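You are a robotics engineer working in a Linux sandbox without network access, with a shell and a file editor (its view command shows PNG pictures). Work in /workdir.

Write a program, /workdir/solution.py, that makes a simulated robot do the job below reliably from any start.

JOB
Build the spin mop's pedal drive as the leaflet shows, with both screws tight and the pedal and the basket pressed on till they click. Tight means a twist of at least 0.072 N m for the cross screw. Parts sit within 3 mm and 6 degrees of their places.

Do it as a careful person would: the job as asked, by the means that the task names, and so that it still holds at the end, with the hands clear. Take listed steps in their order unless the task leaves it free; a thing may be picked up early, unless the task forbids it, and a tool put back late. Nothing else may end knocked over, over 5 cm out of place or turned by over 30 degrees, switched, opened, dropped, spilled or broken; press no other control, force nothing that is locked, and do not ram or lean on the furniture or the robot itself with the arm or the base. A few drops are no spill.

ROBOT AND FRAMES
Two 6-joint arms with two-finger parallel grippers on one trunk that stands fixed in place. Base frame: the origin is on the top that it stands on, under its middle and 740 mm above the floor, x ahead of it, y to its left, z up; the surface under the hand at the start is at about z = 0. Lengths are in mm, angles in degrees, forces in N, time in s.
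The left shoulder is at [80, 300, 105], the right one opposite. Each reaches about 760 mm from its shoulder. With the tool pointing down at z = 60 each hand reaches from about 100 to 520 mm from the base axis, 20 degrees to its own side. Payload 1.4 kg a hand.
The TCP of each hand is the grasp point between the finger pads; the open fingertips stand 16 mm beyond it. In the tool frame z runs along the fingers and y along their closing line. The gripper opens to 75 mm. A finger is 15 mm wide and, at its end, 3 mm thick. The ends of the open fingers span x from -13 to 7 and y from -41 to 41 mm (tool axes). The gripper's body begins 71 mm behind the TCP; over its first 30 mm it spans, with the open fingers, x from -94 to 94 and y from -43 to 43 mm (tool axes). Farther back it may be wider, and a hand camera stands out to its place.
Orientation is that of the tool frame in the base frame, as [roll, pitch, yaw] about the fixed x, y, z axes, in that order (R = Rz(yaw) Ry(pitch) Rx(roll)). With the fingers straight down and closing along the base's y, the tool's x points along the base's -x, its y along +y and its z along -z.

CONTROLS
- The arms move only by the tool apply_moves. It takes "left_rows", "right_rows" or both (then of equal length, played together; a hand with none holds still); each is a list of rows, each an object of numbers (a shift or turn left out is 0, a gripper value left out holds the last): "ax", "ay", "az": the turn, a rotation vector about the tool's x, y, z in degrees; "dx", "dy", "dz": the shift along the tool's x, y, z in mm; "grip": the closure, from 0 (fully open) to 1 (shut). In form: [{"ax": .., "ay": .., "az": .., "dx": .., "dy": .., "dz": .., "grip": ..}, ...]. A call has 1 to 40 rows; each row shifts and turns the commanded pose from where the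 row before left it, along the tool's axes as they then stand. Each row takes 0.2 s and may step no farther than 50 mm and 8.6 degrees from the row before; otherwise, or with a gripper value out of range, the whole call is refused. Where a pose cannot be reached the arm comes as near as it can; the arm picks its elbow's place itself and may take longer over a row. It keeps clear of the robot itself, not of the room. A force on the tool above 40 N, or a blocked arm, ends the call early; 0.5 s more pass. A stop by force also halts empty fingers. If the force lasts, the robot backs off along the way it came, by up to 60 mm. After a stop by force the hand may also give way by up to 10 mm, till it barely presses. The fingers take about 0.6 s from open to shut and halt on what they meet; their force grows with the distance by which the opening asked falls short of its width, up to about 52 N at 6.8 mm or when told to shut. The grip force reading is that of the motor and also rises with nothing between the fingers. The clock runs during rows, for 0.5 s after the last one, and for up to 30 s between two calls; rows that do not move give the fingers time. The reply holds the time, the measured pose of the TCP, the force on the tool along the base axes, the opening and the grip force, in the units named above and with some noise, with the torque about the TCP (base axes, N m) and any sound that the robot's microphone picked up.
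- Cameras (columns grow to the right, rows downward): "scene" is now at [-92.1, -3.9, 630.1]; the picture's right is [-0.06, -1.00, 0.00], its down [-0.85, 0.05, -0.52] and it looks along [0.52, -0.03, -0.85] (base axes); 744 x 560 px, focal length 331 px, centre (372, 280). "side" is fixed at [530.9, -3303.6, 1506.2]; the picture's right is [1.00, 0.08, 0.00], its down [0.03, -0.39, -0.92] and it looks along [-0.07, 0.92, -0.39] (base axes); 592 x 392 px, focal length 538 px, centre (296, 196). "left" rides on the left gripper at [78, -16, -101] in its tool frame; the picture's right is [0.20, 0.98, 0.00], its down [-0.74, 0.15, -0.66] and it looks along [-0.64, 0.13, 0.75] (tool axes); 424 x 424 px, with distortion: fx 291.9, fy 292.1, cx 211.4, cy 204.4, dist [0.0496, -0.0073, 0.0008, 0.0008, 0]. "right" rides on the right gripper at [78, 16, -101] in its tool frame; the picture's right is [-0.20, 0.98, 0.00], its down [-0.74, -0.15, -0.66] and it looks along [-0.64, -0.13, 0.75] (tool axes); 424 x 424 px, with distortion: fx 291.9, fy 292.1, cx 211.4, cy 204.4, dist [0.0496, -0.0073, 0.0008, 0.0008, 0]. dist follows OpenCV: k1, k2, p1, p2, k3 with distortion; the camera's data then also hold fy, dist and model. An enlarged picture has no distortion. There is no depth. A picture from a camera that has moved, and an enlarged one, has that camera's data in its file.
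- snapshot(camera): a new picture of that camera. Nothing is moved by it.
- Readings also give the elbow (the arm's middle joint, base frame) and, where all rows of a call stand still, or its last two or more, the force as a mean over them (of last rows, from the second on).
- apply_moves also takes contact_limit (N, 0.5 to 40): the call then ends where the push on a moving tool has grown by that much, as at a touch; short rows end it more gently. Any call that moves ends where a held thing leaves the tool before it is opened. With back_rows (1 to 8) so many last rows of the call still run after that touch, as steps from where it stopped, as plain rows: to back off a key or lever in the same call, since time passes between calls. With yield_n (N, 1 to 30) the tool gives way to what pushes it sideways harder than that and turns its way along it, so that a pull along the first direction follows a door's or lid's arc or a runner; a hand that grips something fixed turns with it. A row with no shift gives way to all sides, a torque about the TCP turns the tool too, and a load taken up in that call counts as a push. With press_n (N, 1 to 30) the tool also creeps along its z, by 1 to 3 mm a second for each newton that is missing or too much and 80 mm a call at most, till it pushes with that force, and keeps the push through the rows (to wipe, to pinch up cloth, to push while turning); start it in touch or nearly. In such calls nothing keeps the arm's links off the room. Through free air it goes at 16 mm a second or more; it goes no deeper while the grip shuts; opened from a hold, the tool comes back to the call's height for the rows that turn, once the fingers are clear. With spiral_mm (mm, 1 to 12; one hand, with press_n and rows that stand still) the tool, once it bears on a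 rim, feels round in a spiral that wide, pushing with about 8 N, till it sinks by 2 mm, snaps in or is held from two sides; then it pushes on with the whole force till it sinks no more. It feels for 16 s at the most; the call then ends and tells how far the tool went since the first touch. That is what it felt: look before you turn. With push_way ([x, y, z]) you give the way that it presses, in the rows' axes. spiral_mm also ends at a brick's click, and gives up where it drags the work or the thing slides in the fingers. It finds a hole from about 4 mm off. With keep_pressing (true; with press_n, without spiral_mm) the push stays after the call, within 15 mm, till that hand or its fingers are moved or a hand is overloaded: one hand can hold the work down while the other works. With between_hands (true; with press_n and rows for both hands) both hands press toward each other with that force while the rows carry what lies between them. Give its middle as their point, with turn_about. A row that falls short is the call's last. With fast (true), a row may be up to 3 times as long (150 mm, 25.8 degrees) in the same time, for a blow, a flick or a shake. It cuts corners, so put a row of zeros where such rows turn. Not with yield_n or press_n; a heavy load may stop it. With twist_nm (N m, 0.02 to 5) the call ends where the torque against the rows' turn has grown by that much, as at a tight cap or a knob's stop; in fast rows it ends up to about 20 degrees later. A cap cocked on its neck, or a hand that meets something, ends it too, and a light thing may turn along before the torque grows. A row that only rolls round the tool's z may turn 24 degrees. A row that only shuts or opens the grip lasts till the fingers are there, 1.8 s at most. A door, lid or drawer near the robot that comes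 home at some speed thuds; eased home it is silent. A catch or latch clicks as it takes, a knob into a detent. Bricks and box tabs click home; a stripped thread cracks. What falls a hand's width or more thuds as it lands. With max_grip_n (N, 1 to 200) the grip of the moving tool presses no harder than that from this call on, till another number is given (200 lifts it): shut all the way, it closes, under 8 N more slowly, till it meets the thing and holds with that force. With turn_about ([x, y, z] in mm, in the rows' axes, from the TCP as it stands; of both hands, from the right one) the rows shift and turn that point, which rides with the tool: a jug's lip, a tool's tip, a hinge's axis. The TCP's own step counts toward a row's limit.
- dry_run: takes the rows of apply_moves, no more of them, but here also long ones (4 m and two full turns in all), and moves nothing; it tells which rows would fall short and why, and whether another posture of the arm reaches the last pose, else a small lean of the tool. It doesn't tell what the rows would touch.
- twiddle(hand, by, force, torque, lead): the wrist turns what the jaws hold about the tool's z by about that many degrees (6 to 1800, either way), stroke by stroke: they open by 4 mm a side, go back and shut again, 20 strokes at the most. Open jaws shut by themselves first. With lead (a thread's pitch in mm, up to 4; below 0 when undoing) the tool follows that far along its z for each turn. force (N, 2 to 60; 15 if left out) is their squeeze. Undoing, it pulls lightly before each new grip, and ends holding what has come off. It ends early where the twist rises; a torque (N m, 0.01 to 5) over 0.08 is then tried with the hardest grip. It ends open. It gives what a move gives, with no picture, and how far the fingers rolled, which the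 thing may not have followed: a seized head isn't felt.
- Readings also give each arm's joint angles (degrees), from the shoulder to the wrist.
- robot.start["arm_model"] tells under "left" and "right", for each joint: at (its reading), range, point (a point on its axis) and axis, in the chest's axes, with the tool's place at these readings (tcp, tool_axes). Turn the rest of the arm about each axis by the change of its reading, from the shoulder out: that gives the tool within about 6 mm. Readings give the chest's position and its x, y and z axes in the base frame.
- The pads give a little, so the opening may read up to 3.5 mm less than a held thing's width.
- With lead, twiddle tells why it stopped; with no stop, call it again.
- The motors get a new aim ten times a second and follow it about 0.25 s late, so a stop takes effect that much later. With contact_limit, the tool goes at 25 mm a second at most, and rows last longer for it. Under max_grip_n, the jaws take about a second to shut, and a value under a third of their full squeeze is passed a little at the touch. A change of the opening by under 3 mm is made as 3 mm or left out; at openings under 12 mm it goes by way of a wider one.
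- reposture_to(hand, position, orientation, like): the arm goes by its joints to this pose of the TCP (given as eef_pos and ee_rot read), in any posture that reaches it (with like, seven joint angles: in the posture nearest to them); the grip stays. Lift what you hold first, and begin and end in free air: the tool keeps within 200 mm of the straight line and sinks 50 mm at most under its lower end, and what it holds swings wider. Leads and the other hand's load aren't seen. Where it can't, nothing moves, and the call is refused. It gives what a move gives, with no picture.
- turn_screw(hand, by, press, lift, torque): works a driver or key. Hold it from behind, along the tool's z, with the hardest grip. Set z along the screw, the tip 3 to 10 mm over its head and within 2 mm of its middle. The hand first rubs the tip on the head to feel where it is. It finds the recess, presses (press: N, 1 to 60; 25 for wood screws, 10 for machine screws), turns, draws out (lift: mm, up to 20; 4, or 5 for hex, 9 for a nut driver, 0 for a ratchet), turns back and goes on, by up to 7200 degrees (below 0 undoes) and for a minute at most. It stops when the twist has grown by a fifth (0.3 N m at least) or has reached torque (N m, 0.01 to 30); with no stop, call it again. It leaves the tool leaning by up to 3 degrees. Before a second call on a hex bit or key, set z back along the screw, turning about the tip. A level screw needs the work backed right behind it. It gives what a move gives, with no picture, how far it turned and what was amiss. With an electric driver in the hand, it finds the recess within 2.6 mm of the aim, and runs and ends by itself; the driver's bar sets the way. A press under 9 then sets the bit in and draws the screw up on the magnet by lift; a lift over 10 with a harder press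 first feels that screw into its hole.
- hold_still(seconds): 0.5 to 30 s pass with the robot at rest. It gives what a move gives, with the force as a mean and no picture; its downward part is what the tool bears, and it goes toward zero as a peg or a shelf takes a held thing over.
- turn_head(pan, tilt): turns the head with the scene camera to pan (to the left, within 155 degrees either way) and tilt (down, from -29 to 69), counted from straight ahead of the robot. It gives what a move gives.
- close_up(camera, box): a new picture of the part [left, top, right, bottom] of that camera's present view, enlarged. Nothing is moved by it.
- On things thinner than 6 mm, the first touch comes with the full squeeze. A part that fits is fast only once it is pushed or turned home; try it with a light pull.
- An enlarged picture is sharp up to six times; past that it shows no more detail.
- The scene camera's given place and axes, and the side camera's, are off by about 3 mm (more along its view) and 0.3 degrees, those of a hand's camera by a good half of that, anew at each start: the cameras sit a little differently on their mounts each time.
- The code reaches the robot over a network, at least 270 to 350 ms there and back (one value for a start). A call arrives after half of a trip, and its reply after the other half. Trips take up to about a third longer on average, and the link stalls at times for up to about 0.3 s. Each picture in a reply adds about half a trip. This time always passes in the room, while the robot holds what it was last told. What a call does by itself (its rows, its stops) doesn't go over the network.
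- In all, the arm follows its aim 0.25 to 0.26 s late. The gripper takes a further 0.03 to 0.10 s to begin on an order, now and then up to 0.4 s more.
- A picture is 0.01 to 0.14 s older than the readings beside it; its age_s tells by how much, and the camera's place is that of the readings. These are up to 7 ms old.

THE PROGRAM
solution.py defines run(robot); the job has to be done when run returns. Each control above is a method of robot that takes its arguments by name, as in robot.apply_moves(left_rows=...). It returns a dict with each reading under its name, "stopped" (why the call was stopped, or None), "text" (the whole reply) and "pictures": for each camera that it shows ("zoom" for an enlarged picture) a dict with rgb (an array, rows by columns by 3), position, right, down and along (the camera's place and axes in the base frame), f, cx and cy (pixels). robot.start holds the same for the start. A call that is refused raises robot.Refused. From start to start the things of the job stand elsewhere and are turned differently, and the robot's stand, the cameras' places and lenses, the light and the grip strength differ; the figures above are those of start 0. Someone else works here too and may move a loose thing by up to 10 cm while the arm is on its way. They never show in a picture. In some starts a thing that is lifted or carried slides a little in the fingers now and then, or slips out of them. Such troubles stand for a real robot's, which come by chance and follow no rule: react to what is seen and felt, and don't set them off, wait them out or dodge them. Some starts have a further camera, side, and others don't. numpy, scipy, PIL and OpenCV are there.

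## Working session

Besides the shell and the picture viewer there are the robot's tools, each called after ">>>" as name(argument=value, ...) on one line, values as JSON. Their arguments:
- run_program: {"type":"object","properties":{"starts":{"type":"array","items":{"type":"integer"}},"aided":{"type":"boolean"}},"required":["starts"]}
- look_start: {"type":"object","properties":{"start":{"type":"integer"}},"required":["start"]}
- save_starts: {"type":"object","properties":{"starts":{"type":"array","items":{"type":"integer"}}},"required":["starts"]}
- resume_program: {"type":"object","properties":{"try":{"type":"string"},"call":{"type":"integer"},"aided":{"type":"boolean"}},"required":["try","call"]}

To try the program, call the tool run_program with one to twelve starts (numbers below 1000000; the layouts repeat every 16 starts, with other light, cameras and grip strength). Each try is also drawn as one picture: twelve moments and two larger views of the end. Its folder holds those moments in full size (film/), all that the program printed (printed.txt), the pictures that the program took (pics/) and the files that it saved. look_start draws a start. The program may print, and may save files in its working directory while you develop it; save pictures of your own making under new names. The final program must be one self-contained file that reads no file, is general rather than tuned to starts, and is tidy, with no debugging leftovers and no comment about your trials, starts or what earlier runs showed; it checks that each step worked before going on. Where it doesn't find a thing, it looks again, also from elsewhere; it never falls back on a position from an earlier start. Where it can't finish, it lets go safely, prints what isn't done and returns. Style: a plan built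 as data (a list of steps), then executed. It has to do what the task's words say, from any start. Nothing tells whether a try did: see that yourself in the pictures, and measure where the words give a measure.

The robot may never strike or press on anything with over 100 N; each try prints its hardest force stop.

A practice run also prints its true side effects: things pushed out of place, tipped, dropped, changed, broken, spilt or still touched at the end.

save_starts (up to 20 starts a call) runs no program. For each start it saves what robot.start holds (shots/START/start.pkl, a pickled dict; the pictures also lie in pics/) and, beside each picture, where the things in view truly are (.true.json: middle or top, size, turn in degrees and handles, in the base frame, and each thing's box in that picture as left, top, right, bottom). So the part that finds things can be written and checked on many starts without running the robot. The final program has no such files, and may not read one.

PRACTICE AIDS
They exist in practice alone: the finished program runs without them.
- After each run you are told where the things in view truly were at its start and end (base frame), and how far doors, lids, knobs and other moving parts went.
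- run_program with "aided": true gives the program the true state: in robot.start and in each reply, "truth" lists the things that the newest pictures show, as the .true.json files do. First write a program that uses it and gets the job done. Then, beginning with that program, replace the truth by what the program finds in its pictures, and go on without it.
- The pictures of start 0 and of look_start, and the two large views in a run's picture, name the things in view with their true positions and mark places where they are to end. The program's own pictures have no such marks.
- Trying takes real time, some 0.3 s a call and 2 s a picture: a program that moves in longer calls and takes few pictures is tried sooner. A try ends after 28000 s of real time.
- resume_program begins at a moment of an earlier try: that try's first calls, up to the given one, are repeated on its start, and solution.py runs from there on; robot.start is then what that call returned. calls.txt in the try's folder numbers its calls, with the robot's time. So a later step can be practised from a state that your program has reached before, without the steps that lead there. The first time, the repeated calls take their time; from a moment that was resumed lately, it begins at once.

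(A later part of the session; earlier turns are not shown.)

```bash
cd /workdir; cat src/j_move.py src/k_hand.py
```

```text
# ---------------------------------------------------------------- finding ways for the arms

PAST_FINGERS = spin(radians(-17), 0)


def strain(q):
    """How ill postures suit fine work; infinite where they cannot be had."""
    margin, cramped = degrees(leeway(q)), np.maximum(-q[..., 1] - 0.1, 0) * 4
    return np.where(margin > 2.5, 12 / np.maximum(margin, 1) + (q[..., 4] / 0.7) ** 2 + (q[..., 5] / 2.5) ** 2 + cramped ** 2, np.inf)


class Mover(Bench):
    """Takes the hands from place to place, clear of everything."""

    def __init__(self, robot):
        super().__init__(robot)
        self.dice, self.working = np.random.default_rng(0), "left"

    def room(self, arm, obstacles, q, width, load=None):
        """The least room, beyond what it needs, that any part of the arm and of its load has in these postures."""
        frames, balls = self.model.frames(arm.hand, q), gripper_balls(arm.hand, width)
        if load:
            balls = np.r_[balls, np.pad(carry(load.place, load.kind.hull), ((0, 0), (0, 2)))]
        centres, radii = arm_balls(frames)
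        points = np.concatenate([carry(frames[-1], balls[:, :3]), centres[..., 3:, :]], -2)
        room = obstacles.room(points, np.r_[balls[:, 3] + balls[:, 4], radii[3:] + 12]).min(-1)
        return np.min([room] + [60 * norm(q - posture, axis=-1) - 25 for posture in arm.banned], axis=0)

    def margin(self, arm):
        return 12 + self.error(arm.hand) / 2

    def threaded(self, arm, postures):
        """A path through these postures, in steps that start and end gently."""
        dense = np.concatenate([np.linspace(a, b, 25)[1:] for a, b in zip(postures, postures[1:])])
        dense = gaussian_filter1d(np.r_[[postures[0]] * 4, dense, [postures[-1]] * 4], 1.0, axis=0, mode="nearest")
        poses = self.model.frames(arm.hand, dense)[-1]
        steps = to_twist(inv(poses[:-1]) @ poses[1:])
        way = np.r_[0, np.cumsum(np.maximum(norm(steps[:, :3], axis=1) / 44, norm(steps[:, 3:], axis=1) / radians(7.5)))]
        speeds = next(v for v in (np.minimum(1, np.minimum(np.arange(n) + 1, n - np.arange(n)) / 4) for n in count(1)) if v.sum() >= way[-1])
        return np.array([np.interp(np.cumsum(speeds) / speeds.sum() * way[-1], way, joint) for joint in dense.T]).T

    def way_to(self, arm, goal, width):
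        """A low path to a posture that keeps a margin, which shrinks near its ends; None if every path is blocked.
        If none of the usual paths will do, the best of them is bent at random for as long as that helps."""
        obstacles, margin, unsafe = self.obstacles(arm, planned=False), self.margin(arm), 1e4
        ends = np.array([arm.q, goal])
        end_room = self.room(arm, obstacles, ends, width, arm.load)
        end_places = self.model.frames(arm.hand, ends)[-1][:, :3, 3]

        def judged(vias):
            vias = np.clip(vias, LOWEST + 0.03, HIGHEST - 0.03)
            path = self.threaded(arm, [ends[0], *vias, ends[1]])
            dense = np.r_[path, (path + np.r_[[arm.q], path[:-1]]) / 2]
            away = norm(self.model.frames(arm.hand, dense)[-1][:, None, :3, 3] - end_places, axis=2)
            room = self.room(arm, obstacles, dense, width, arm.load)
            lack = np.maximum(np.minimum(margin, (end_room + 0.15 * away - 1).min(1)) - room, 0)
            safe = leeway(path).min() >= 0 and (room > np.minimum(margin / 3, (end_room + 0.03 * away - 3).min(1))).all()
            return norm(lack) + unsafe * (not safe), path, vias

        lifts = [ends - radians([0, angle, 0, -angle / 3, 0, 0]) for angle in (0, 7, 14, 24)]
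        tucks = [lifts[2] + share * (FOLDED - lifts[2]) * [0, 1, 1, 1, 1, 0] for share in (0.35, 0.7, 1)]
        usual = lifts[1:] + [[lifts[2][0], *vias, lifts[2][1]] for vias in tucks] + tucks
        best = judged(lifts[0])
        for k in range(600):
            if best[0] == 0 or best[0] < unsafe and k > 120:
                break
            bend = self.dice.normal(0, self.dice.uniform(0.02, 0.3), 6) * (self.dice.random((len(best[2]), 1)) < 0.6)
            best = min(best, judged(usual[k] if k < len(usual) else best[2] + bend), key=lambda way: way[0])
        return best[1] if best[0] < unsafe else None

    def travel(self, arm, goal, width=None):
        """Takes the arm to a posture, after the other one has made way."""
        if leeway(goal) < 0:
            raise Trouble(f"the {arm.hand} hand cannot reach that far")
        other = self.other(arm)
        if other.station is None and np.abs(other.q - FOLDED)[:4].max() > 0.2:
            self.park(other)
        path = self.way_to(arm, goal, max(arm.width, width or 0))
        if path is None:
            raise Trouble(f"the {arm.hand} hand has no free way")
        self.working = arm.hand
        if not arm.load:
            arm.refresh()
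        arm.follow(path, None if arm.load else width)

    def park(self, arm, swing=0.0):
        goal = FOLDED + [swing, 0, 0, 0, 0, 0]
        if np.abs(arm.q - goal).max() > 0.03:
            path = self.way_to(arm, goal, arm.width)
            if path is None or swing and self.room(arm, self.obstacles(arm, planned=False), goal, arm.width, arm.load) < 10:
                raise Trouble(f"the {arm.hand} arm cannot be folded up")
            arm.follow(path)

    def vantage(self, arm, point, distances, novelty=0.0, slants=(12, 62)):
        """A posture from which the hand's camera looks at the point, so many degrees off the vertical;
        'novelty' favours those that differ from earlier ones."""
        n = 12000
        heading, slant, roll = (radians(self.dice.uniform(*span, n)) for span in ((0, 360), slants, (70, 290)))
        looks, far = turn(2, heading) @ turn(0, pi + slant) @ turn(2, roll), self.dice.uniform(*distances, n)
        tools = pose(looks, point) @ shift(z=-far) @ PAST_FINGERS @ inv(self.model.mount(arm.hand))
        q, obstacles = arm.joints_for(tools), self.obstacles(arm)
        earlier = np.array([s.q for s in self.model.sightings if s.camera == arm.hand] or [arm.q])[-12:]
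        fresh = norm((q[:, None] - earlier) * [1, 1.5, 1.5, 1.5, 1.5, 0.7], axis=2).min(1)
        costs = strain(q) - novelty * np.fmin(fresh, 1.8) + far / 100 + 15 * np.maximum(lean_of(tools @ pose(DOWN)) - radians(35), 0)
        hidden = []
        for some in np.array_split(q[np.argsort(costs)[:np.isfinite(costs).sum()]], 20):
            for posture in some[self.room(arm, obstacles, some, arm.width, arm.load) > self.margin(arm)] if len(some) else ():
                ray = np.linspace(point, self.model.camera(arm.hand, posture)[:3, 3], 20)[5:]
                if obstacles.room(ray, 0).min() > 3:
                    return posture
                hidden.append(posture)
        if not hidden:
            raise Trouble(f"the {arm.hand} hand finds no place to look from")
        return hidden[0]

    def acquaint(self, arm):
        """Calibrates an arm by looking at the larger things from several postures."""
        foot = self.model.foot(arm.hand)[:3, 3]
        marks = [thing for thing in self.known() if not thing.parent and thing.kind.shape.flaw < 0.2 and thing.kind.shape.radius > 25]
        large = sorted((thing for thing in marks if thing.name in ("housing", "cover")), key=lambda thing: norm(thing.middle - foot))
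        large = [thing for thing in large if norm(thing.middle - foot) < 560] or large[:1]
        for k, target in enumerate((8 * large)[:8]):
            if self.error(arm.hand) < 8:
                break
            self.travel(arm, self.vantage(arm, target.middle, (210, 300), novelty=4.0 * (k > 0)), 30)
            self.find_mount(arm)
            view = self.picture(arm.hand)
            if self.sight(arm.hand, target, self.error(arm.hand), view):
                for thing in marks:
                    if thing is not target and norm(view.project(thing.middle) - view.centre) < 0.36 * view.size[0]:
                        self.sight(arm.hand, thing, 12, view)
        if self.error(arm.hand) > 8:
            raise Trouble(f"the {arm.hand} hand's camera does not make out the housing")

    def views(self):
        """Ever more views of the table: from the head with the arms swung aside, and then from the hands."""
        for swing in (0, -65, 50):
            for arm in self.arms.values():
                with suppress(Trouble):
                    self.park(arm, radians(swing) * SIDES[arm.hand])
            yield self.overview()
        for (far, bearing), arm in product(((190, 75), (260, 35), (420, 25), (420, -10), (230, -20), (400, -40), (200, -70)), self.arms.values()):
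            with suppress(Trouble):
                self.acquaint(arm)
                point = carry(foot_of(arm.hand) @ spin(radians(bearing) * SIDES[arm.hand]), far * X)
                self.travel(arm, self.vantage(arm, point, (280, 340)), 0)
                yield self.picture(arm.hand)

    def take_stock(self, wanted, most=None):
        """Surveys the table for as long as a wanted thing is missing, in so many views at most."""
        for view in islice(self.views(), most):
            self.survey(view)
            if all(thing.root.place is not None for thing in wanted):
                return
# ---------------------------------------------------------------- choosing how to hold a thing

@dataclass
class Hold:
    """A way to move a thing: the arm, the grasp, the tool's pose in the thing's frame and the thing's pose at the end."""
    cost: float
    arm: Arm = None
    grasp: Grasp = None
    tool: np.ndarray = None
    goal: np.ndarray = None


def cheapest(holds):
    return min(holds, key=lambda hold: hold.cost, default=Hold(np.inf))


def backed_off(thing, tools, height):
    """The tool's poses, drawn back along the fingers till their tips are so high over the thing."""
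    top = carry(thing.pose, thing.kind.shape.corners)[:, 2].max()
    return tools @ shift(z=np.maximum(top + height - carry(tools, FINGERTIP)[..., 2], 0) / np.minimum(tools[..., 2, 2], -0.3))


def awkward(arm, tools, others):
    """The cost of working at these poses, from which the tool must also get to the other ones."""
    q = arm.joints_for(tools)
    return strain(q) + 0.3 * strain(arm.joints_for(others)) + 2 * lean_of(tools @ pose(DOWN)) ** 2 + np.fmax(q[..., 1] - 0.9, 0)


def goal_costs(arm, goals, grasp, which, lift):
    """The cost of letting a thing down to each goal, and of swinging it there, with each of these poses of a grasp."""
    swung = (goals[..., None, :, :] @ (spin(angle) @ grasp.poses[which]) for angle in radians(grasp.swings[::2]))
    return np.mean([awkward(arm, tools, raised(tools, lift)) for tools in swung], axis=0)


class Chooser(Mover):
    """Weighs the ways in which the hands could take a thing and set it down."""
    GAP, LET_GO, DETOUR = 5.0, 2.0, 4.0

    def crowded(self, arm, obstacles, tools, others, width):
        """The cost of having little room at these poses and on the way to the other ones."""
        ends = arm.joints_for(tools), arm.joints_for(others)
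        room = np.min([self.room(arm, obstacles, ends[0] + share * (ends[1] - ends[0]), width) for share in (0, 0.4, 1)], axis=0)
        return np.where(room > -7, np.exp(-np.maximum(room, -7) / 2.5), np.inf)

    def pick_costs(self, arm, thing, grasp):
        """The cost of each of the grasp's poses; those that are askew or near one that has failed cost more."""
        tools = thing.pose @ grasp.poses
        looks = backed_off(thing, tools, 30)
        costs = awkward(arm, tools, looks) + 4 * np.abs(grasp.poses[:, 2, 1]) + 8 * np.abs(tools[:, 2, 1])
        can = np.isfinite(costs)
        if can.any():
            costs[can] += self.crowded(arm, self.obstacles(arm, thing), tools[can], looks[can], grasp.width + 2 * self.GAP)
        for hand, tool in thing.tried:
            costs += 3 * (hand == arm.hand) * np.exp(-(norm(to_twist(inv(tool) @ tools)[:, 3:], axis=1) / 0.6) ** 2)
        return costs

    def ways(self, thing, grasps):
        """For each arm and grasp, the cost of taking the thing with each pose. A thing in a hand can only stay as it is held."""
        if not isinstance(thing.parent, Arm):
            return {(arm, grasp): self.pick_costs(arm, thing, grasp) for arm in self.arms.values() for grasp in grasps}
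        held = [replace(grasp) for grasp in grasps if grasp.width == thing.parent.grasp.width]
        for grasp in held:
            grasp.poses = inv(thing.place)[None]
        return {(thing.parent, grasp): np.zeros(1) for grasp in held}

    def best_hold(self, arm, thing, grasp, pick_costs, goals, lift):
        """The arm's cheapest way to take the thing and to let it down by 'lift' mm to one of the goals."""
        can, best = np.flatnonzero(np.isfinite(pick_costs)), Hold(np.inf)
        costs = pick_costs[can] + goal_costs(arm, goals, grasp, can, lift)
        order = np.argsort(costs, axis=None)[:min(np.isfinite(costs).sum(), 1500)]
        obstacles = self.obstacles(arm, thing)
        for first in range(0, len(order), 100):
            i, j = np.unravel_index(order[first:first + 100], costs.shape)
            if costs[i[0], j[0]] > best.cost:
                break
            tools = goals[i] @ spin(radians(grasp.swings))[:, None] @ grasp.poses[can[j]]
            total = costs[i, j] + self.crowded(arm, obstacles, tools, raised(tools, lift), grasp.width + 2 * self.LET_GO).max(0)
            k = np.argmin(total)
            if total[k] < best.cost:
                best = Hold(total[k], arm, grasp, grasp.poses[can[j[k]]], goals[i[k]])
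        return best

    def choose_hold(self, thing, goals, lift, grasp):
        return cheapest(self.best_hold(arm, thing, way, costs, goals, lift) for (arm, way), costs in self.ways(thing, [grasp]).items())

    def room_at(self, thing, spots):
        """The room that the thing would have around it if it lay at these poses."""
        cell, corner = 5.0, np.array([-100.0, -700.0])
        grid = np.dstack([np.dstack(np.indices((180, 280))) * cell + corner, np.full((180, 280), 20.0)])
        rooms = self.obstacles(self.arms["left"], thing).room(grid, 0, over_table=False)
        i, j = np.moveaxis(((carry(spots, thing.kind.footprint)[..., :2] - corner) / cell).round().clip(0, [179, 279]).astype(int), -1, 0)
        return rooms[i, j].min(1)

    def free_spots(self, thing, turns):
        """Poses in which the thing could lie on the table clear of all else, and the room that it would have there."""
        lying = pose(at=-carry(thing.kind.lie, thing.kind.shape.centre) * [1, 1, 0]) @ thing.kind.lie
        x, y = (axis.ravel() for axis in np.mgrid[140:480:20, -440:441:20])
        spots = (shift(x, y)[:, None] @ spin(np.linspace(0, 2 * pi, turns, endpoint=False)) @ lying).reshape(-1, 4, 4)
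        room = self.room_at(thing, spots)
        return spots[room > 22], room[room > 22]

    def choose_relay(self, thing, goals, lift, last):
        """The best hold for laying the thing down on the table somewhere, from where the grasp 'last' takes it to a goal."""
        spots, room = self.free_spots(thing, 4 if last.yaws is ANY_WAY else 18)
        some = self.dice.permutation(len(spots))[:1200]
        spots, room, start = spots[some], room[some], (thing.place, thing.parent, thing.spot)
        picks = self.ways(thing, thing.kind.grasps)

        def costs_at_spots(arm, grasp, before):
            few = np.argsort(before)[:24]
            tools = spots[:, None] @ grasp.poses[few]
            return (awkward(arm, tools, raised(tools, 40)) + before[few]).min(1)

        costs = np.min([costs_at_spots(*way, before) for way, before in picks.items()], axis=0) + np.exp(2 - room / 15)
        costs += np.min([costs_at_spots(arm, last, goal_costs(arm, goals, last, ..., lift).min(0)) for arm in self.arms.values()], axis=0)
        holds, tried, thing.tried = [], thing.tried, []
        for spot in spots[np.argsort(costs)[:min(20, np.isfinite(costs).sum())]]:
            holds.append(cheapest(self.best_hold(arm, thing, grasp, before, spot[None], 40) for (arm, grasp), before in picks.items()))
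            thing.put(spot)
            holds[-1].cost += self.choose_hold(thing, goals, lift, last).cost + self.DETOUR
            thing.place, thing.parent, thing.spot = start
        thing.tried = tried
        return cheapest(holds)
```

```bash
cd /workdir; cat src/l_hand.py src/o_work.py src/y_plan.py src/z_run.py
```

```text
# ---------------------------------------------------------------- taking and setting down

class Lost(Trouble):
    """A thing is not where it was thought to be."""

    def __init__(self, thing):
        super().__init__(f"the {thing.name} is not where it was seen")
        self.thing = thing


class Missing(Trouble):
    """A thing was not found in any view."""


class Handler(Chooser):
    """Picks things up and brings them somewhere."""
    IN_HAND, ASTRAY = doubt([1.2, 0.5, 1.0], [1.5, 3, 3]), doubt([2, 2, 2], 4)

    def in_sight(self, arm, thing, tool):
        """The share of the thing's edges that the hand's camera would have in sight with the tool at this pose."""
        lens = self.lenses[arm.hand]
        lens.pose = tool @ self.model.mount(arm.hand)
        others = [(fingers(arm.width), tool)] + ([(arm.load.kind.shape, tool @ arm.load.place)] if arm.load else [])
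        others += [(rider.kind.shape, rider.pose) for rider in self.known(thing) if rider.root is thing]
        return Edges(lens, thing.kind.shape, thing.pose, others, 100).share

    def peephole(self, arm, thing, tool):
        """A posture near this pose of the tool from which the camera sees the thing past the load."""
        angles = np.arange(12) * pi / 6
        tools = np.concatenate([[tool]] + [shift(far * cos(angles), far * sin(angles), 4) @ tool for far in (40, 80, 120, 160)])
        q = arm.joints_for(tools)
        if self.in_sight(arm, thing, tool) > 0.25:
            return q[0]
        can = np.flatnonzero(np.isfinite(strain(q)))
        can = can[self.room(arm, self.obstacles(arm), q[can], arm.width, arm.load) > 6] if len(can) else can
        return q[max(can, default=0, key=lambda k: min(self.in_sight(arm, thing, tools[k]), 0.4) - norm(tools[k] - tool) / 1000)]

    def see(self, arm, thing, reach):
        """Looks at a thing on the table, unless the fingers or their load hide it."""
        if self.in_sight(arm, thing, arm.pose) > 0.2 and not any(self.sight(arm.hand, thing, far) for far in (reach, 2 * reach + 6)):
            raise Lost(thing)

    def see_spring(self, view):
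        """Finds how the spring lies on its rest, and how its coil is turned."""
        spring, rest = self.things["spring"], self.things["rest"]
        others, rolls = self.hiding(view, spring, spring.middle), radians(np.arange(0, 360, 24))
        starts = rest.pose @ shift(x=np.array([-1, 1])[:, None], z=SPRING_ON_REST) @ spin(rolls, 1)
        found = max((fit(view, spring_shape(), T, doubt([0.6, 0.2, 0.2], [0.5, 8, 1]), 0.6, others, rest.pose[:3, :3])
                     for T in starts.reshape(-1, 4, 4)), key=lambda f: f.merit)
        place = inv(rest.pose) @ found.pose
        say('spring', found.merit, place[:3, 3], degrees(np.arctan2(place[0, 2], place[2, 2])))
        if found.merit < 0.4:
            raise Lost(spring)
        spring.kind.shape, spring.place = spring_shape(np.arctan2(place[0, 2], place[2, 2])), shift(np.clip(place[0, 3], -1, 1), 0, SPRING_ON_REST)

    def see_before_pick(self, arm, thing, reach):
        self.see(arm, thing.root, reach)
        if thing.parent:
            view = self.picture(arm.hand, thing.middle, thing.kind.shape.radius + 6)
            if thing.parent.name == "rest":
                self.see_spring(view)
            elif not self.sight_rider(view, thing, [thing.pose], 3, self.ASTRAY):
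                raise Lost(thing)

    def see_load(self, arm):
        """Finds how the load sits in the fingers."""
        thing = arm.load
        for reach, spread in ((3, self.IN_HAND), (10, 4 * self.IN_HAND)):
            view = self.picture(arm.hand, thing.middle, thing.kind.shape.radius + reach + 3)
            if arm.grips and self.sight_rider(view, thing, [thing.pose], reach, spread):
                return
        arm.check_grip()

    def reach_for(self, thing, hold):
        """Brings the open fingers around the thing. Fingertips that are to be near the table feel their way down to it."""
        arm, grasp = hold.arm, hold.grasp
        pinch, width = carry(inv(hold.tool), grasp.centre), grasp.width + 2 * self.GAP
        self.acquaint(arm)
        thing.tried.append((arm.hand, thing.pose @ hold.tool))
        if (thing.pose @ hold.tool)[2, 0] < -0.45:
            self.travel(arm, self.vantage(arm, thing.middle, (170, 220)), width)
            self.see_before_pick(arm, thing, 12)
        self.travel(arm, arm.joints_for(backed_off(thing, thing.pose @ hold.tool, 30)), width)
        self.see_before_pick(arm, thing, 12)
        arm.hover(thing.pose @ hold.tool, 14)
        self.see_before_pick(arm, thing, 4)
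        target = thing.pose @ hold.tool
        arm.settle(target, pinch, within=0.6)
        short = arm.sink(raised(target, -6), pinch, 1.0) - 6 if isinstance(grasp, HeadGrasp) else arm.sink(target, pinch)
        arm.relax()
        say('pick short', short, 'miss', carry(inv(target) @ arm.pose, pinch) - pinch)

    def pick(self, thing, hold):
        arm, grasp = hold.arm, hold.grasp
        if arm.load is thing:
            return
        self.reach_for(thing, hold)
        if thing.home is None:
            thing.home = thing.kind.resting(thing.pose)
        arm.grasp = grasp
        arm.set_fingers(0, grasp.force)
        say('closed', arm.width)
        if not arm.grips:
            self.withdraw(arm, thing, self.GAP)
            raise Trouble(f"the fingers missed the {thing.name}")
        held = inv(arm.pose) @ thing.pose
        twist = to_twist(held @ hold.tool)[3:] * [0, 1, 0]
        arm.load = thing
        thing.put(pose(at=carry(held, grasp.centre) * [1, 0, 1]) @ from_twist(np.r_[0, 0, 0, twist])
                  @ pose(at=-carry(inv(hold.tool), grasp.centre)) @ inv(hold.tool), arm)
        arm.line(raised(arm.pose, 25), 8)
        self.see_load(arm)

    def withdraw(self, arm, thing, gap):
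        arm.relax()
        arm.set_fingers(arm.grasp.width + 2 * gap)
        arm.rise(12)
        arm.line(backed_off(thing, arm.pose, 25), 6)

    def let_go(self, arm, parent):
        thing, arm.load = arm.load, None
        thing.put(inv(parent.pose) @ thing.pose if parent else thing.kind.resting(thing.pose), parent)
        self.withdraw(arm, thing, self.LET_GO)

    def lay_down(self, arm, place):
        thing = arm.load
        self.travel(arm, arm.joints_for(raised(place, 40) @ inv(thing.place)))
        self.see_load(arm)
        arm.hover(place @ inv(thing.place), 9)
        arm.sink(raised(place, -4) @ inv(thing.place), np.zeros(3), 1.0)
        self.let_go(arm, None)
        thing.tried.clear()
        self.see(arm, thing, 8)

    def put_aside(self, arm):
        """Lays the load on the handiest free place of the table."""
        thing = arm.load
        spots, room = self.free_spots(thing, 18)
        tools = spots @ inv(thing.place)
        costs = awkward(arm, tools, raised(tools, 40)) + np.exp(2 - room / 15) + norm(spots[:, :3, 3] - thing.middle, axis=1) / 300
        few = np.argsort(costs)[:min(200, np.isfinite(costs).sum())]
        if not len(few):
            raise Trouble(f"there is no room to lay the {thing.name} down")
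        costs = costs[few] + self.crowded(arm, self.obstacles(arm), tools[few], raised(tools[few], 40), arm.width + 2 * self.LET_GO)
        tried = list(thing.tried)
        self.lay_down(arm, spots[few[np.argmin(costs)]])
        thing.tried = tried

    def stand_up(self, thing):
        """Sets a toppled thing down so nearly upright that it rights itself."""
        upward = Rotation.from_rotvec(unit(np.cross(thing.pose[:3, 2], UP)) * (lean_of(thing.pose) - radians(22))).as_matrix()
        spots = self.dice.permutation(self.free_spots(thing, 12)[0])[:800]
        grasp = replace(thing.kind.grasps[0], depth=6.3, tilts=(50, -50, 57, -57, 64, -64, 70, -70))
        hold = self.choose_hold(thing, spots @ pose(upward @ thing.pose[:3, :3], 6 * UP), 40, grasp)
        say('stand up', hold.cost)
        if hold.arm is None:
            raise Trouble(f"no hand can stand the {thing.name} up")
        self.pick(thing, hold)
        self.lay_down(hold.arm, hold.goal)

    def fetch(self, thing, goals, lift, grasp):
        """Takes the thing in a hand so that it can get to one of the goals, by way of the table if need be."""
        if thing.askew and lean_of(thing.pose @ inv(thing.kind.lie)) > radians(60):
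            self.stand_up(thing)
        for _ in range(3):
            hold = self.choose_hold(thing, goals, lift, grasp)
            relay = self.choose_relay(thing, goals, lift, grasp) if hold.cost > thing.kind.patience else Hold(np.inf)
            say(thing.name, 'direct', hold.cost, 'relay', relay.cost)
            if hold.cost < relay.cost:
                self.pick(thing, hold)
                return hold
            if relay.cost == np.inf:
                break
            self.pick(thing, relay)
            self.lay_down(relay.arm, relay.goal)
        raise Trouble(f"no hand can bring the {thing.name} to its place")
# ---------------------------------------------------------------- working through the plan

class Worker(Fitter):
    """Does each step till it has worked, and sorts things out between the attempts."""
    ATTEMPTS = 6

    def find(self, things):
        """Makes sure that it is known where the things are."""
        if any(thing.root.place is None for thing in things):
            self.take_stock(things)
        for thing in things:
            if thing.root.place is None:
                raise Missing(f"the {thing.root.name} is nowhere to be seen")

    def recover(self, step, trouble):
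        """Lifts the hands clear after a mishap, and gives up what is no longer known."""
        reply, host = self.robot.hold_still(seconds=0.5), self.things[step.host]
        for arm in self.arms.values():
            arm.read(reply)
            arm.refresh()
            arm.station = None
            if arm.load and not arm.grips:
                thing, arm.load = arm.load, None
                if step.entry and thing.name != "screwdriver" and norm(self.offset(step)[:2]) < 15:
                    thing.put(self.seat(step), host)
                else:
                    thing.put(None)
            if min(arm.pose[2, 3], arm.load.pose[2, 3] if arm.load else np.inf) < 85:
                with suppress(Trouble, self.robot.Refused):
                    arm.line(raised(arm.pose, 40), 5, free=False)
        if isinstance(trouble, Lost):
            thing = trouble.thing
            place, parent = thing.place, thing.parent
            thing.put(None)
            if parent:
                self.take_stock([thing], 3)
                if thing.place is None:
                    thing.put(place, parent)

    def perform(self, step):
        for attempt in range(self.ATTEMPTS):
            try:
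                self.find([self.things[step.part], self.things[step.host]])
                if attempt and step.check and step.check(self, step):
                    return
                step.action(self, step)
                if step.check and not step.check(self, step):
                    raise Trouble(f"the {step.part} is not seen in its place")
                return
            except Missing:
                raise
            except (Trouble, self.robot.Refused) as trouble:
                print(f"Trying to {step.text}: {trouble}.")
                say('TROUBLE', trouble)
                self.recover(step, trouble)
        raise Trouble(f"{self.ATTEMPTS} attempts have failed")

    def get_ready(self):
        """Finds the things and calibrates both arms on them."""
        self.take_stock([self.things[step.part] for step in self.plan])
        for arm in self.arms.values():
            with suppress(Trouble):
                self.acquaint(arm)

    def wind_up(self):
        """Empties the hands, sees the screwdriver back in its place and folds the arms up."""
        mishaps, back = (Trouble, self.robot.Refused), next(step for step in self.plan if step.action is Fitter.put_back)
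        for arm, _ in product(self.arms.values(), range(3)):
            with suppress(*mishaps):
                if arm.load and arm.load.name != back.part:
                    self.put_aside(arm)
        with suppress(*mishaps):
            if self.things[back.part].place is None or not self.is_back(back):
                self.perform(back)
        for arm in 2 * [self.arms[self.working], self.other(self.arms[self.working])]:
            with suppress(*mishaps):
                if arm.load:
                    self.put_aside(arm)
                self.park(arm)
def screw_steps():
    screws = [(f"screw {k + 1}", post) for k, post in enumerate(POSTS)]
    return [
        *(Step(f"stand {screw} in its hole", Builder.stand_screw, Builder.is_seated, screw, "cover",
               (*post, SCREW_HOME + SCREW_RUN), turns=36, entry=9.2, lift=34) for screw, post in screws),
        *(Step(f"run {screw} down", Fitter.run_down, Fitter.is_down, screw, "cover",
               (*post, SCREW_HOME + SCREW_RUN), turns=36, lift=30, grasp=twirling(90)) for screw, post in screws),
        *(Step(f"tighten {screw}", Fitter.tighten, None, "screwdriver", "cover",
               (*post, COVER_TOP + 1.5), turns=36, lift=30, mate=screw) for screw, post in screws),
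        Step("put the screwdriver back", Fitter.put_back, Fitter.is_back, "screwdriver"),
    ]


PLAN = [
    Step("set the housing down within easy reach", Builder.draw_near, None, "housing"),
    Step("lay the toothed bar in its channel", Builder.lay_bar, Builder.is_seated, "bar",
         seat=(CHANNEL_X, -42, 4.7), entry=7.5, lift=33, play=(2.5, 6, 3)),
    Step("lay the spring behind the bar", Builder.lay_spring, Builder.is_seated, "spring",
         seat=(-52.5, 28, 10.7), turns=2, entry=8, lift=35, mate="bar", play=(2.5, 4, 3.5)),
    Step("put the yellow gear on the middle pin", Builder.mount_gear, Builder.is_seated, "yellow gear",
         seat=(PINS["yellow gear"], AXLE_Y, 4.8), turns=24, entry=27, lift=48),
    Step("put the red spindle on the end pin", Builder.mount_gear, Builder.is_seated, "spindle",
         seat=(PINS["spindle"], AXLE_Y, 4.8), turns=12, entry=22, lift=48, mate="yellow gear"),
    Step("put the white gear on the first pin", Builder.mount_gear, Builder.is_seated, "white gear",
         seat=(PINS["white gear"], AXLE_Y, 4.8), turns=28, entry=27, lift=48, mate="yellow gear"),
    Step("put the cover on", Builder.close_cover, Builder.is_closed, "cover", seat=(0, 0, COVER_SEAT), entry=33, lift=72),
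    *screw_steps(),
    Step("press the pedal on till it clicks", Builder.press_on, Builder.is_fast, "pedal",
         seat=(-50.1, -86, 14.25), turns=2, entry=9, lift=36, mate="bar"),
    Step("press the basket on till it clicks", Builder.press_on, Builder.is_fast, "basket",
         seat=(PINS["spindle"], AXLE_Y, 50.8), turns=4, entry=18, lift=38, mate="spindle"),
]
def run(robot):
    worker, left = Worker(robot, PLAN), list(PLAN)
    try:
        worker.get_ready()
        while left:
            worker.perform(left[0])
            print(f"Done: {left.pop(0).text}.")
    except (Trouble, robot.Refused) as trouble:
        print(f"Giving up: {trouble}.\nNot done: {'; '.join(step.text for step in left)}.")
    finally:
        worker.wind_up()
```

```bash
cd /workdir; cat src/m_job.py
```

```text
# ---------------------------------------------------------------- putting the drive together

@dataclass
class Step:
    """One line of the plan: what is done with which part, and what shows that it has worked, if the action does not see to that.
    The part's seat is given on its host, with the number of turns about z that suit it alike, the height over it at which the part
    first meets something, the height from which it is let down, the part that it must fit to, and how far off it may end."""
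    text: str
    action: object
    check: object
    part: str
    host: str = "housing"
    seat: tuple = None
    turns: int = 1
    entry: float = 0.0
    lift: float = 0.0
    mate: str = None
    play: tuple = (2.5, 2.5, 3.0)
    grasp: Grasp = None


class Builder(Handler):
    """Puts the parts in their places."""
    SEATED, LOOSE = doubt([1.5, 1.5, 0.2], [0.2, 0.2, 2]), doubt([1.5, 1.5, 2], [1.5, 1.5, 3])
    NUDGES = (0, 0), (0, 0), (0.9, 0), (-0.9, 0), (0, 0.9), (0, -0.9)

    def __init__(self, robot, plan):
        super().__init__(robot)
        self.plan = plan

    def seats(self, step):
        """The poses on its host in which a part fits to its mate as that now lies."""
        at, phase = np.array(step.seat, float), 0.0
        mate = self.things.get(step.mate)
        if mate and mate.parent is self.things[step.host]:
            yaw = yaw_of(mate.place)
            phase = {"spindle": pi + pi / 12 - yaw * 22 / 12, "white gear": pi / 28 - (yaw - pi) * 10 / 28,
                     "basket": yaw + SQUARE_PHASE, "pedal": yaw}.get(step.part, 0.0)
            if step.part == "spring":
                at[1] = (carry(mate.place, [0, 57, 0])[1] + INNER_WALL) / 2
            if step.part in ("pedal", "basket"):
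                at[:2] = carry(mate.place, [*(PEG if step.part == "pedal" else (0, 0)), 0])[:2]
        return shift(*at) @ spin(phase + np.linspace(0, 2 * pi, step.turns, endpoint=False))

    def seat(self, step):
        """That seat which is turned most like the part."""
        seats, now = self.seats(step), inv(self.things[step.host].pose) @ self.things[step.part].pose
        return seats[np.argmin(np.abs(wrap(yaw_of(seats) - yaw_of(now))))]

    def offset(self, step):
        """The part's shift and turn from its seat."""
        return to_twist(inv(self.things[step.host].pose @ self.seat(step)) @ self.things[step.part].pose)

    # ------------------------------------------------------------ the work's place

    def step_costs(self, step, sites):
        """Roughly how awkward a step would be with the housing at these poses; any hold can be had by way of the table."""
        thing, seats = self.things[step.part], self.seats(step)
        grasp = step.grasp or thing.kind.grasps[0]
        every = 2 if len(seats) > 30 else max(1, len(seats) // 4)
        goals, costs = sites[:, None] @ shift(z=COVER_SEAT * (step.host == "cover")) @ seats[::every], []
        for arm in self.arms.values():
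            picks = np.full(len(grasp.poses), np.inf) if thing.root.place is None else self.pick_costs(arm, thing, grasp)
            picks = np.minimum(picks, thing.kind.patience - 1)
            few = np.argsort(picks)[:10 if grasp.yaws is ANY_WAY else None]
            costs.append(np.concatenate([(picks[few] + goal_costs(arm, goals[k:k + 40], grasp, few, step.lift)).min((1, 2))
                                         for k in range(0, len(goals), 40)]))
        return np.min(costs, axis=0).clip(0, 40)

    def draw_near(self, step):
        """Sets the housing where the hands can best work on it."""
        housing = self.things[step.part]
        sites, room = self.free_spots(housing, 12)
        some = self.dice.permutation(len(sites))[:900]
        sites, costs = sites[some], np.exp(3.2 - room[some] / 14)
        if not housing.parent:
            sites, costs = np.r_[[housing.pose], sites], np.r_[-3, costs]
        for later in (later for later in self.plan if later.seat):
            likely = costs < costs.min() + 15
            costs[likely], costs[~likely] = costs[likely] + self.step_costs(later, sites[likely]), np.inf
        order = np.argsort(costs)
        say('sites', len(sites), 'stay', costs[0], 'best', costs[order[:3]], sites[order[0]][:2, 3], degrees(yaw_of(sites[order[0]])), [round(self.step_costs(s, sites[order[:1]])[0], 1) for s in self.plan if s.seat])
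        for k in order[:30]:
            if k == 0 and not housing.parent:
                return
            hold = self.choose_hold(housing, sites[k][None], 40, housing.kind.grasps[0])
            if hold.cost < 12:
                self.pick(housing, hold)
                return self.lay_down(hold.arm, hold.goal)
        hold = self.fetch(housing, sites[order[:5]], 40, housing.kind.grasps[0])
        self.lay_down(hold.arm, hold.goal)

    # ------------------------------------------------------------ looking at the work

    def looks_at(self, thing, slants=(12, 62)):
        """Three views of a part on the assembly, the first from where the working hand is if that will do."""
        arm = self.arms[self.working]
        arm = self.other(arm) if arm.load else arm
        for again in range(3):
            local = carry(inv(self.camera(arm.hand)), thing.middle)
            slant = degrees(np.arccos(unit(self.camera(arm.hand)[:3, 3] - thing.middle)[2]))
            if again or norm(local) > 260 or norm(local[:2]) > 0.6 * local[2] or slant < slants[0]:
                self.travel(arm, self.vantage(arm, thing.middle, (160, 210), 2.0 * again, slants))
            self.see(arm, thing.root, 6)
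            yield self.picture(arm.hand, thing.middle, thing.kind.shape.radius + 8)

    def is_seated(self, step):
        """Whether the part is seen to lie on its seat."""
        thing, host = self.things[step.part], self.things[step.host]
        if thing.parent is not host:
            return False
        seat = self.seat(step)
        for view in self.looks_at(thing):
            if self.sight_rider(view, thing, [host.pose @ seat, thing.pose], 4, self.LOOSE):
                off = to_twist(inv(seat) @ thing.place)
                say('seated?', rel(self, step))
                if (np.abs(off[:3]) < step.play).all() and norm(off[3:5]) * thing.kind.shape.radius < 3:
                    thing.place = seat @ flat(off[0], off[1], off[5])
                    return True
        return False

    def is_closed(self, step):
        """Whether the cover is seen to lie low and level on the housing. From then on it is the cover that shows where both are."""
        cover, housing, arm = self.things[step.part], self.things[step.host], self.arms[self.working]
        for again in range(3 * (cover.parent is housing)):
            self.travel(arm, self.vantage(arm, carry(housing.pose, [-20, -20, 40]), (210, 270), 2.0 * again))
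            view = self.picture(arm.hand, housing.middle, 120)
            top = self.fitted(view, cover, [housing.pose @ shift(*step.seat), *cover.turned(UP, 6)], 10, doubt(3, 2))
            under = self.fitted(view, housing, [top.pose @ inv(shift(*step.seat))], 5, doubt(2, 2))
            askew = abs(yaw_of(inv(under.pose) @ top.pose)) * (under.merit > 0.5)
            say('cover', top.merit, under.merit, top.pose[2, 3], degrees(lean_of(top.pose)), to_twist(inv(under.pose) @ top.pose) * [1, 1, 1, 57.3, 57.3, 57.3])
            if top.merit > self.GOOD:
                cover.place = inv(housing.pose) @ top.pose
                if top.pose[2, 3] < COVER_SEAT + 2 and lean_of(top.pose) < radians(1.1) and askew < radians(2.5):
                    cover.kind.lie = shift(*step.seat)
                    cover.put(top.pose)
                    housing.put(inv(cover.kind.lie), cover)
                    break
        return housing.parent is cover

    def is_fast(self, step):
        return self.things[step.part].fast and self.things[step.part].parent is self.things[step.host]

    def inspect_mate(self, step):
        """Finds how the part lies that the step's part must fit to."""
        mate = self.things[step.mate]
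        turns = spin(radians(np.r_[0:45:6, -42:0:6] if step.part == "basket" else np.zeros(1)))
        if not any(self.sight_rider(view, mate, mate.pose @ turns, 3, self.SEATED) for view in self.looks_at(mate)):
            raise Trouble(f"the {mate.name} cannot be made out")

    # ------------------------------------------------------------ putting parts in

    def over(self, arm, step, height, nudge=(0, 0)):
        """The tool's pose that has the load so high over its seat."""
        return raised(self.things[step.host].pose @ shift(*nudge) @ self.seat(step), height) @ inv(arm.load.place)

    def bring(self, step):
        """Fetches the part and holds it over its seat. Gives the arm."""
        thing, host = self.things[step.part], self.things[step.host]
        if step.mate and thing.parent is not host:
            self.inspect_mate(step)
        hold = self.fetch(thing, host.pose @ self.seats(step), step.lift, step.grasp or thing.kind.grasps[0])
        arm, seat = hold.arm, inv(host.pose) @ hold.goal
        self.travel(arm, self.peephole(arm, host.root, raised(hold.goal, step.lift) @ inv(thing.place)))
        self.see_load(arm)
        self.see(arm, host.root, 8)
        if norm(thing.pose[:2, 3] - hold.goal[:2, 3]) > 20:
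            arm.line(raised(host.pose @ seat, step.lift) @ inv(thing.place))
        say(step.part, arm.hand, 'tilt', degrees(lean_of(arm.pose @ pose(DOWN))), 'q', degrees(arm.q).round())
        return arm

    def line_up(self, arm, step, height, nudge=(0, 0)):
        """Brings the load to where the shoulder alone lets it down to this height over its seat."""
        arm.hover(self.over(arm, step, height, nudge), 6)
        self.see(arm, self.things[step.host].root, 4)
        arm.settle(self.over(arm, step, height, nudge), arm.load.place[:3, 3], arm.load.kind.shape.radius)
        say('lined up', height, rel(self, step))

    def sink_to(self, arm, step, height):
        """Lets the load down towards this height over its seat, and gives the height at which it stays."""
        stays = height + arm.sink(self.over(arm, step, height), arm.load.place[:3, 3])
        say('sunk', height, rel(self, step), arm.force)
        arm.check_grip()
        return stays

    def thread_on(self, arm, step, depth, beyond=3.0):
        """Lets the load down till it is that deep past its first contact, trying anew while it catches on something."""
        for nudge in self.NUDGES:
            self.line_up(arm, step, step.entry, nudge)
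            if self.sink_to(arm, step, step.entry - depth - beyond) < step.entry - depth:
                return
            arm.rise(8)
            self.see_load(arm)
        raise Trouble(f"the {step.part} does not go into its place")

    def lay_bar(self, step):
        """Lets the bar into its channel and slides it to the front stop, which leaves room for the spring."""
        arm = self.bring(step)
        self.thread_on(arm, step, 2.5)
        arm.line(self.over(arm, step, 0.2, (0, -4.5)), 1.5, free=False)
        self.let_go(arm, self.things[step.host])

    def lay_spring(self, step):
        """Lays the spring behind the bar. One that can only be taken by its ends is let go a few mm over its seat."""
        spring, housing = self.things[step.part], self.things[step.host]
        across, endwise = (self.choose_hold(spring, housing.pose @ self.seats(step), step.lift, grasp) for grasp in spring.kind.grasps)
        if across.cost > 25 and endwise.cost < spring.kind.patience:
            step = replace(step, seat=np.add(step.seat, [0, 0, 4]), entry=step.entry - 4, grasp=spring.kind.grasps[1])
        arm = self.bring(step)
        self.thread_on(arm, step, step.entry - 2)
        self.let_go(arm, housing)

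    def jiggle(self, arm, step, turns, pivot=(0, 0, 0)):
        """Lets the threaded load down, turning it to and fro about its pivot where it sticks, and gives the height at which it stays.
        'turns' has for some heights the angles, in degrees, that are tried while it is above them."""
        height = self.sink_to(arm, step, -3)
        for level, angle in [(level, angle) for level, angles in turns.items() for angle in radians(angles)]:
            if height > level:
                about = pose(at=carry(arm.load.pose, pivot))
                arm.line(raised(about @ spin(angle) @ inv(about) @ arm.pose, -2.5), 12, free=False)
                height = self.sink_to(arm, step, -3)
        return height

    def mount_gear(self, step):
        """Threads a gear on its pin, and turns it while its teeth stand on those of its neighbours."""
        arm = self.bring(step)
        self.thread_on(arm, step, 3)
        arm.line(self.over(arm, step, 6), 2.5, free=False)
        self.jiggle(arm, step, {6.5: [7, -14, 25, -36, 45, -50], 3: [2, -4, 4]})
        self.let_go(arm, self.things[step.host])

    def close_cover(self, step):
        """Lets the cover down over the spindle and its collars over the posts."""
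        arm = self.bring(step)
        self.thread_on(arm, step, 3)
        arm.line(self.over(arm, step, 7), 2.5, free=False)
        self.jiggle(arm, step, {1.5: [1.5, -3, 4, -5, 6, -7]}, (PINS["spindle"], AXLE_Y, 0))
        self.let_go(arm, self.things[step.host])

    def stand_screw(self, step):
        """Lets a screw slide into its hole."""
        arm = self.bring(step)
        self.thread_on(arm, step, 2, 2)
        self.let_go(arm, self.things[step.host])

    def press_in_grip(self, arm, step):
        """Sets the load on its peg and presses ever harder till it clicks or would slide in the fingers."""
        thing = arm.load
        self.thread_on(arm, step, 2)
        arm.pressed = thing
        _dump(self, step.part + ' on')
        if self.jiggle(arm, step, {5: [5, -10, 16, -22, 29, -36]}) > 5:
            raise Trouble(f"the {step.part} does not slide on its peg")
        posture = arm.joints_for(self.over(arm, step, 1))
        for force in range(8, 25, 4):
            if not thing.fast:
                arm.push(posture, thing.place[:3, 3], force)
                say('press', force, rel(self, step), arm.force, thing.fast)

    def press_on_top(self, arm, thing):
        """Presses on the middle of a thing with the fingertips, ever harder till it clicks."""
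        corner = FINGERTIP + 5 * X * np.clip(-10 * arm.pose[2, 0], -1, 1)
        tool = inv(thing.pose) @ pose(arm.pose[:3, :3], carry(thing.pose, PRESSED_AT[thing.name] * UP)) @ pose(at=-corner)
        arm.set_fingers(7)
        self.see(arm, thing.root, 4)
        arm.hover(thing.pose @ tool, 7)
        arm.settle(thing.pose @ tool, corner, within=0.9)
        say('on top', arm.sink(raised(thing.pose @ tool, -5), corner, 1.0) - 5)
        posture = arm.q
        for force in range(16, 37, 5):
            if not thing.fast:
                arm.push(posture, corner, force)
                say('press on top', force, carry(inv(thing.pose) @ arm.pose, corner), arm.force, thing.fast)
        arm.relax()
        arm.rise(8)
        arm.line(backed_off(thing, arm.pose, 25), 6)

    def press_on(self, step):
        """Presses a part on its square peg. One that has borne more than any such fit takes need only be seen in its place."""
        thing, host = self.things[step.part], self.things[step.host]
        if not thing.fast:
            self.press_in_grip(self.bring(step), step)
        arm = self.arms[self.working]
        if arm.load:
            self.let_go(arm, host)
        thing.put(self.seat(step), host)
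        if not thing.fast:
            self.press_on_top(arm, thing)
            thing.fast = thing.fast or self.is_seated(step)
```

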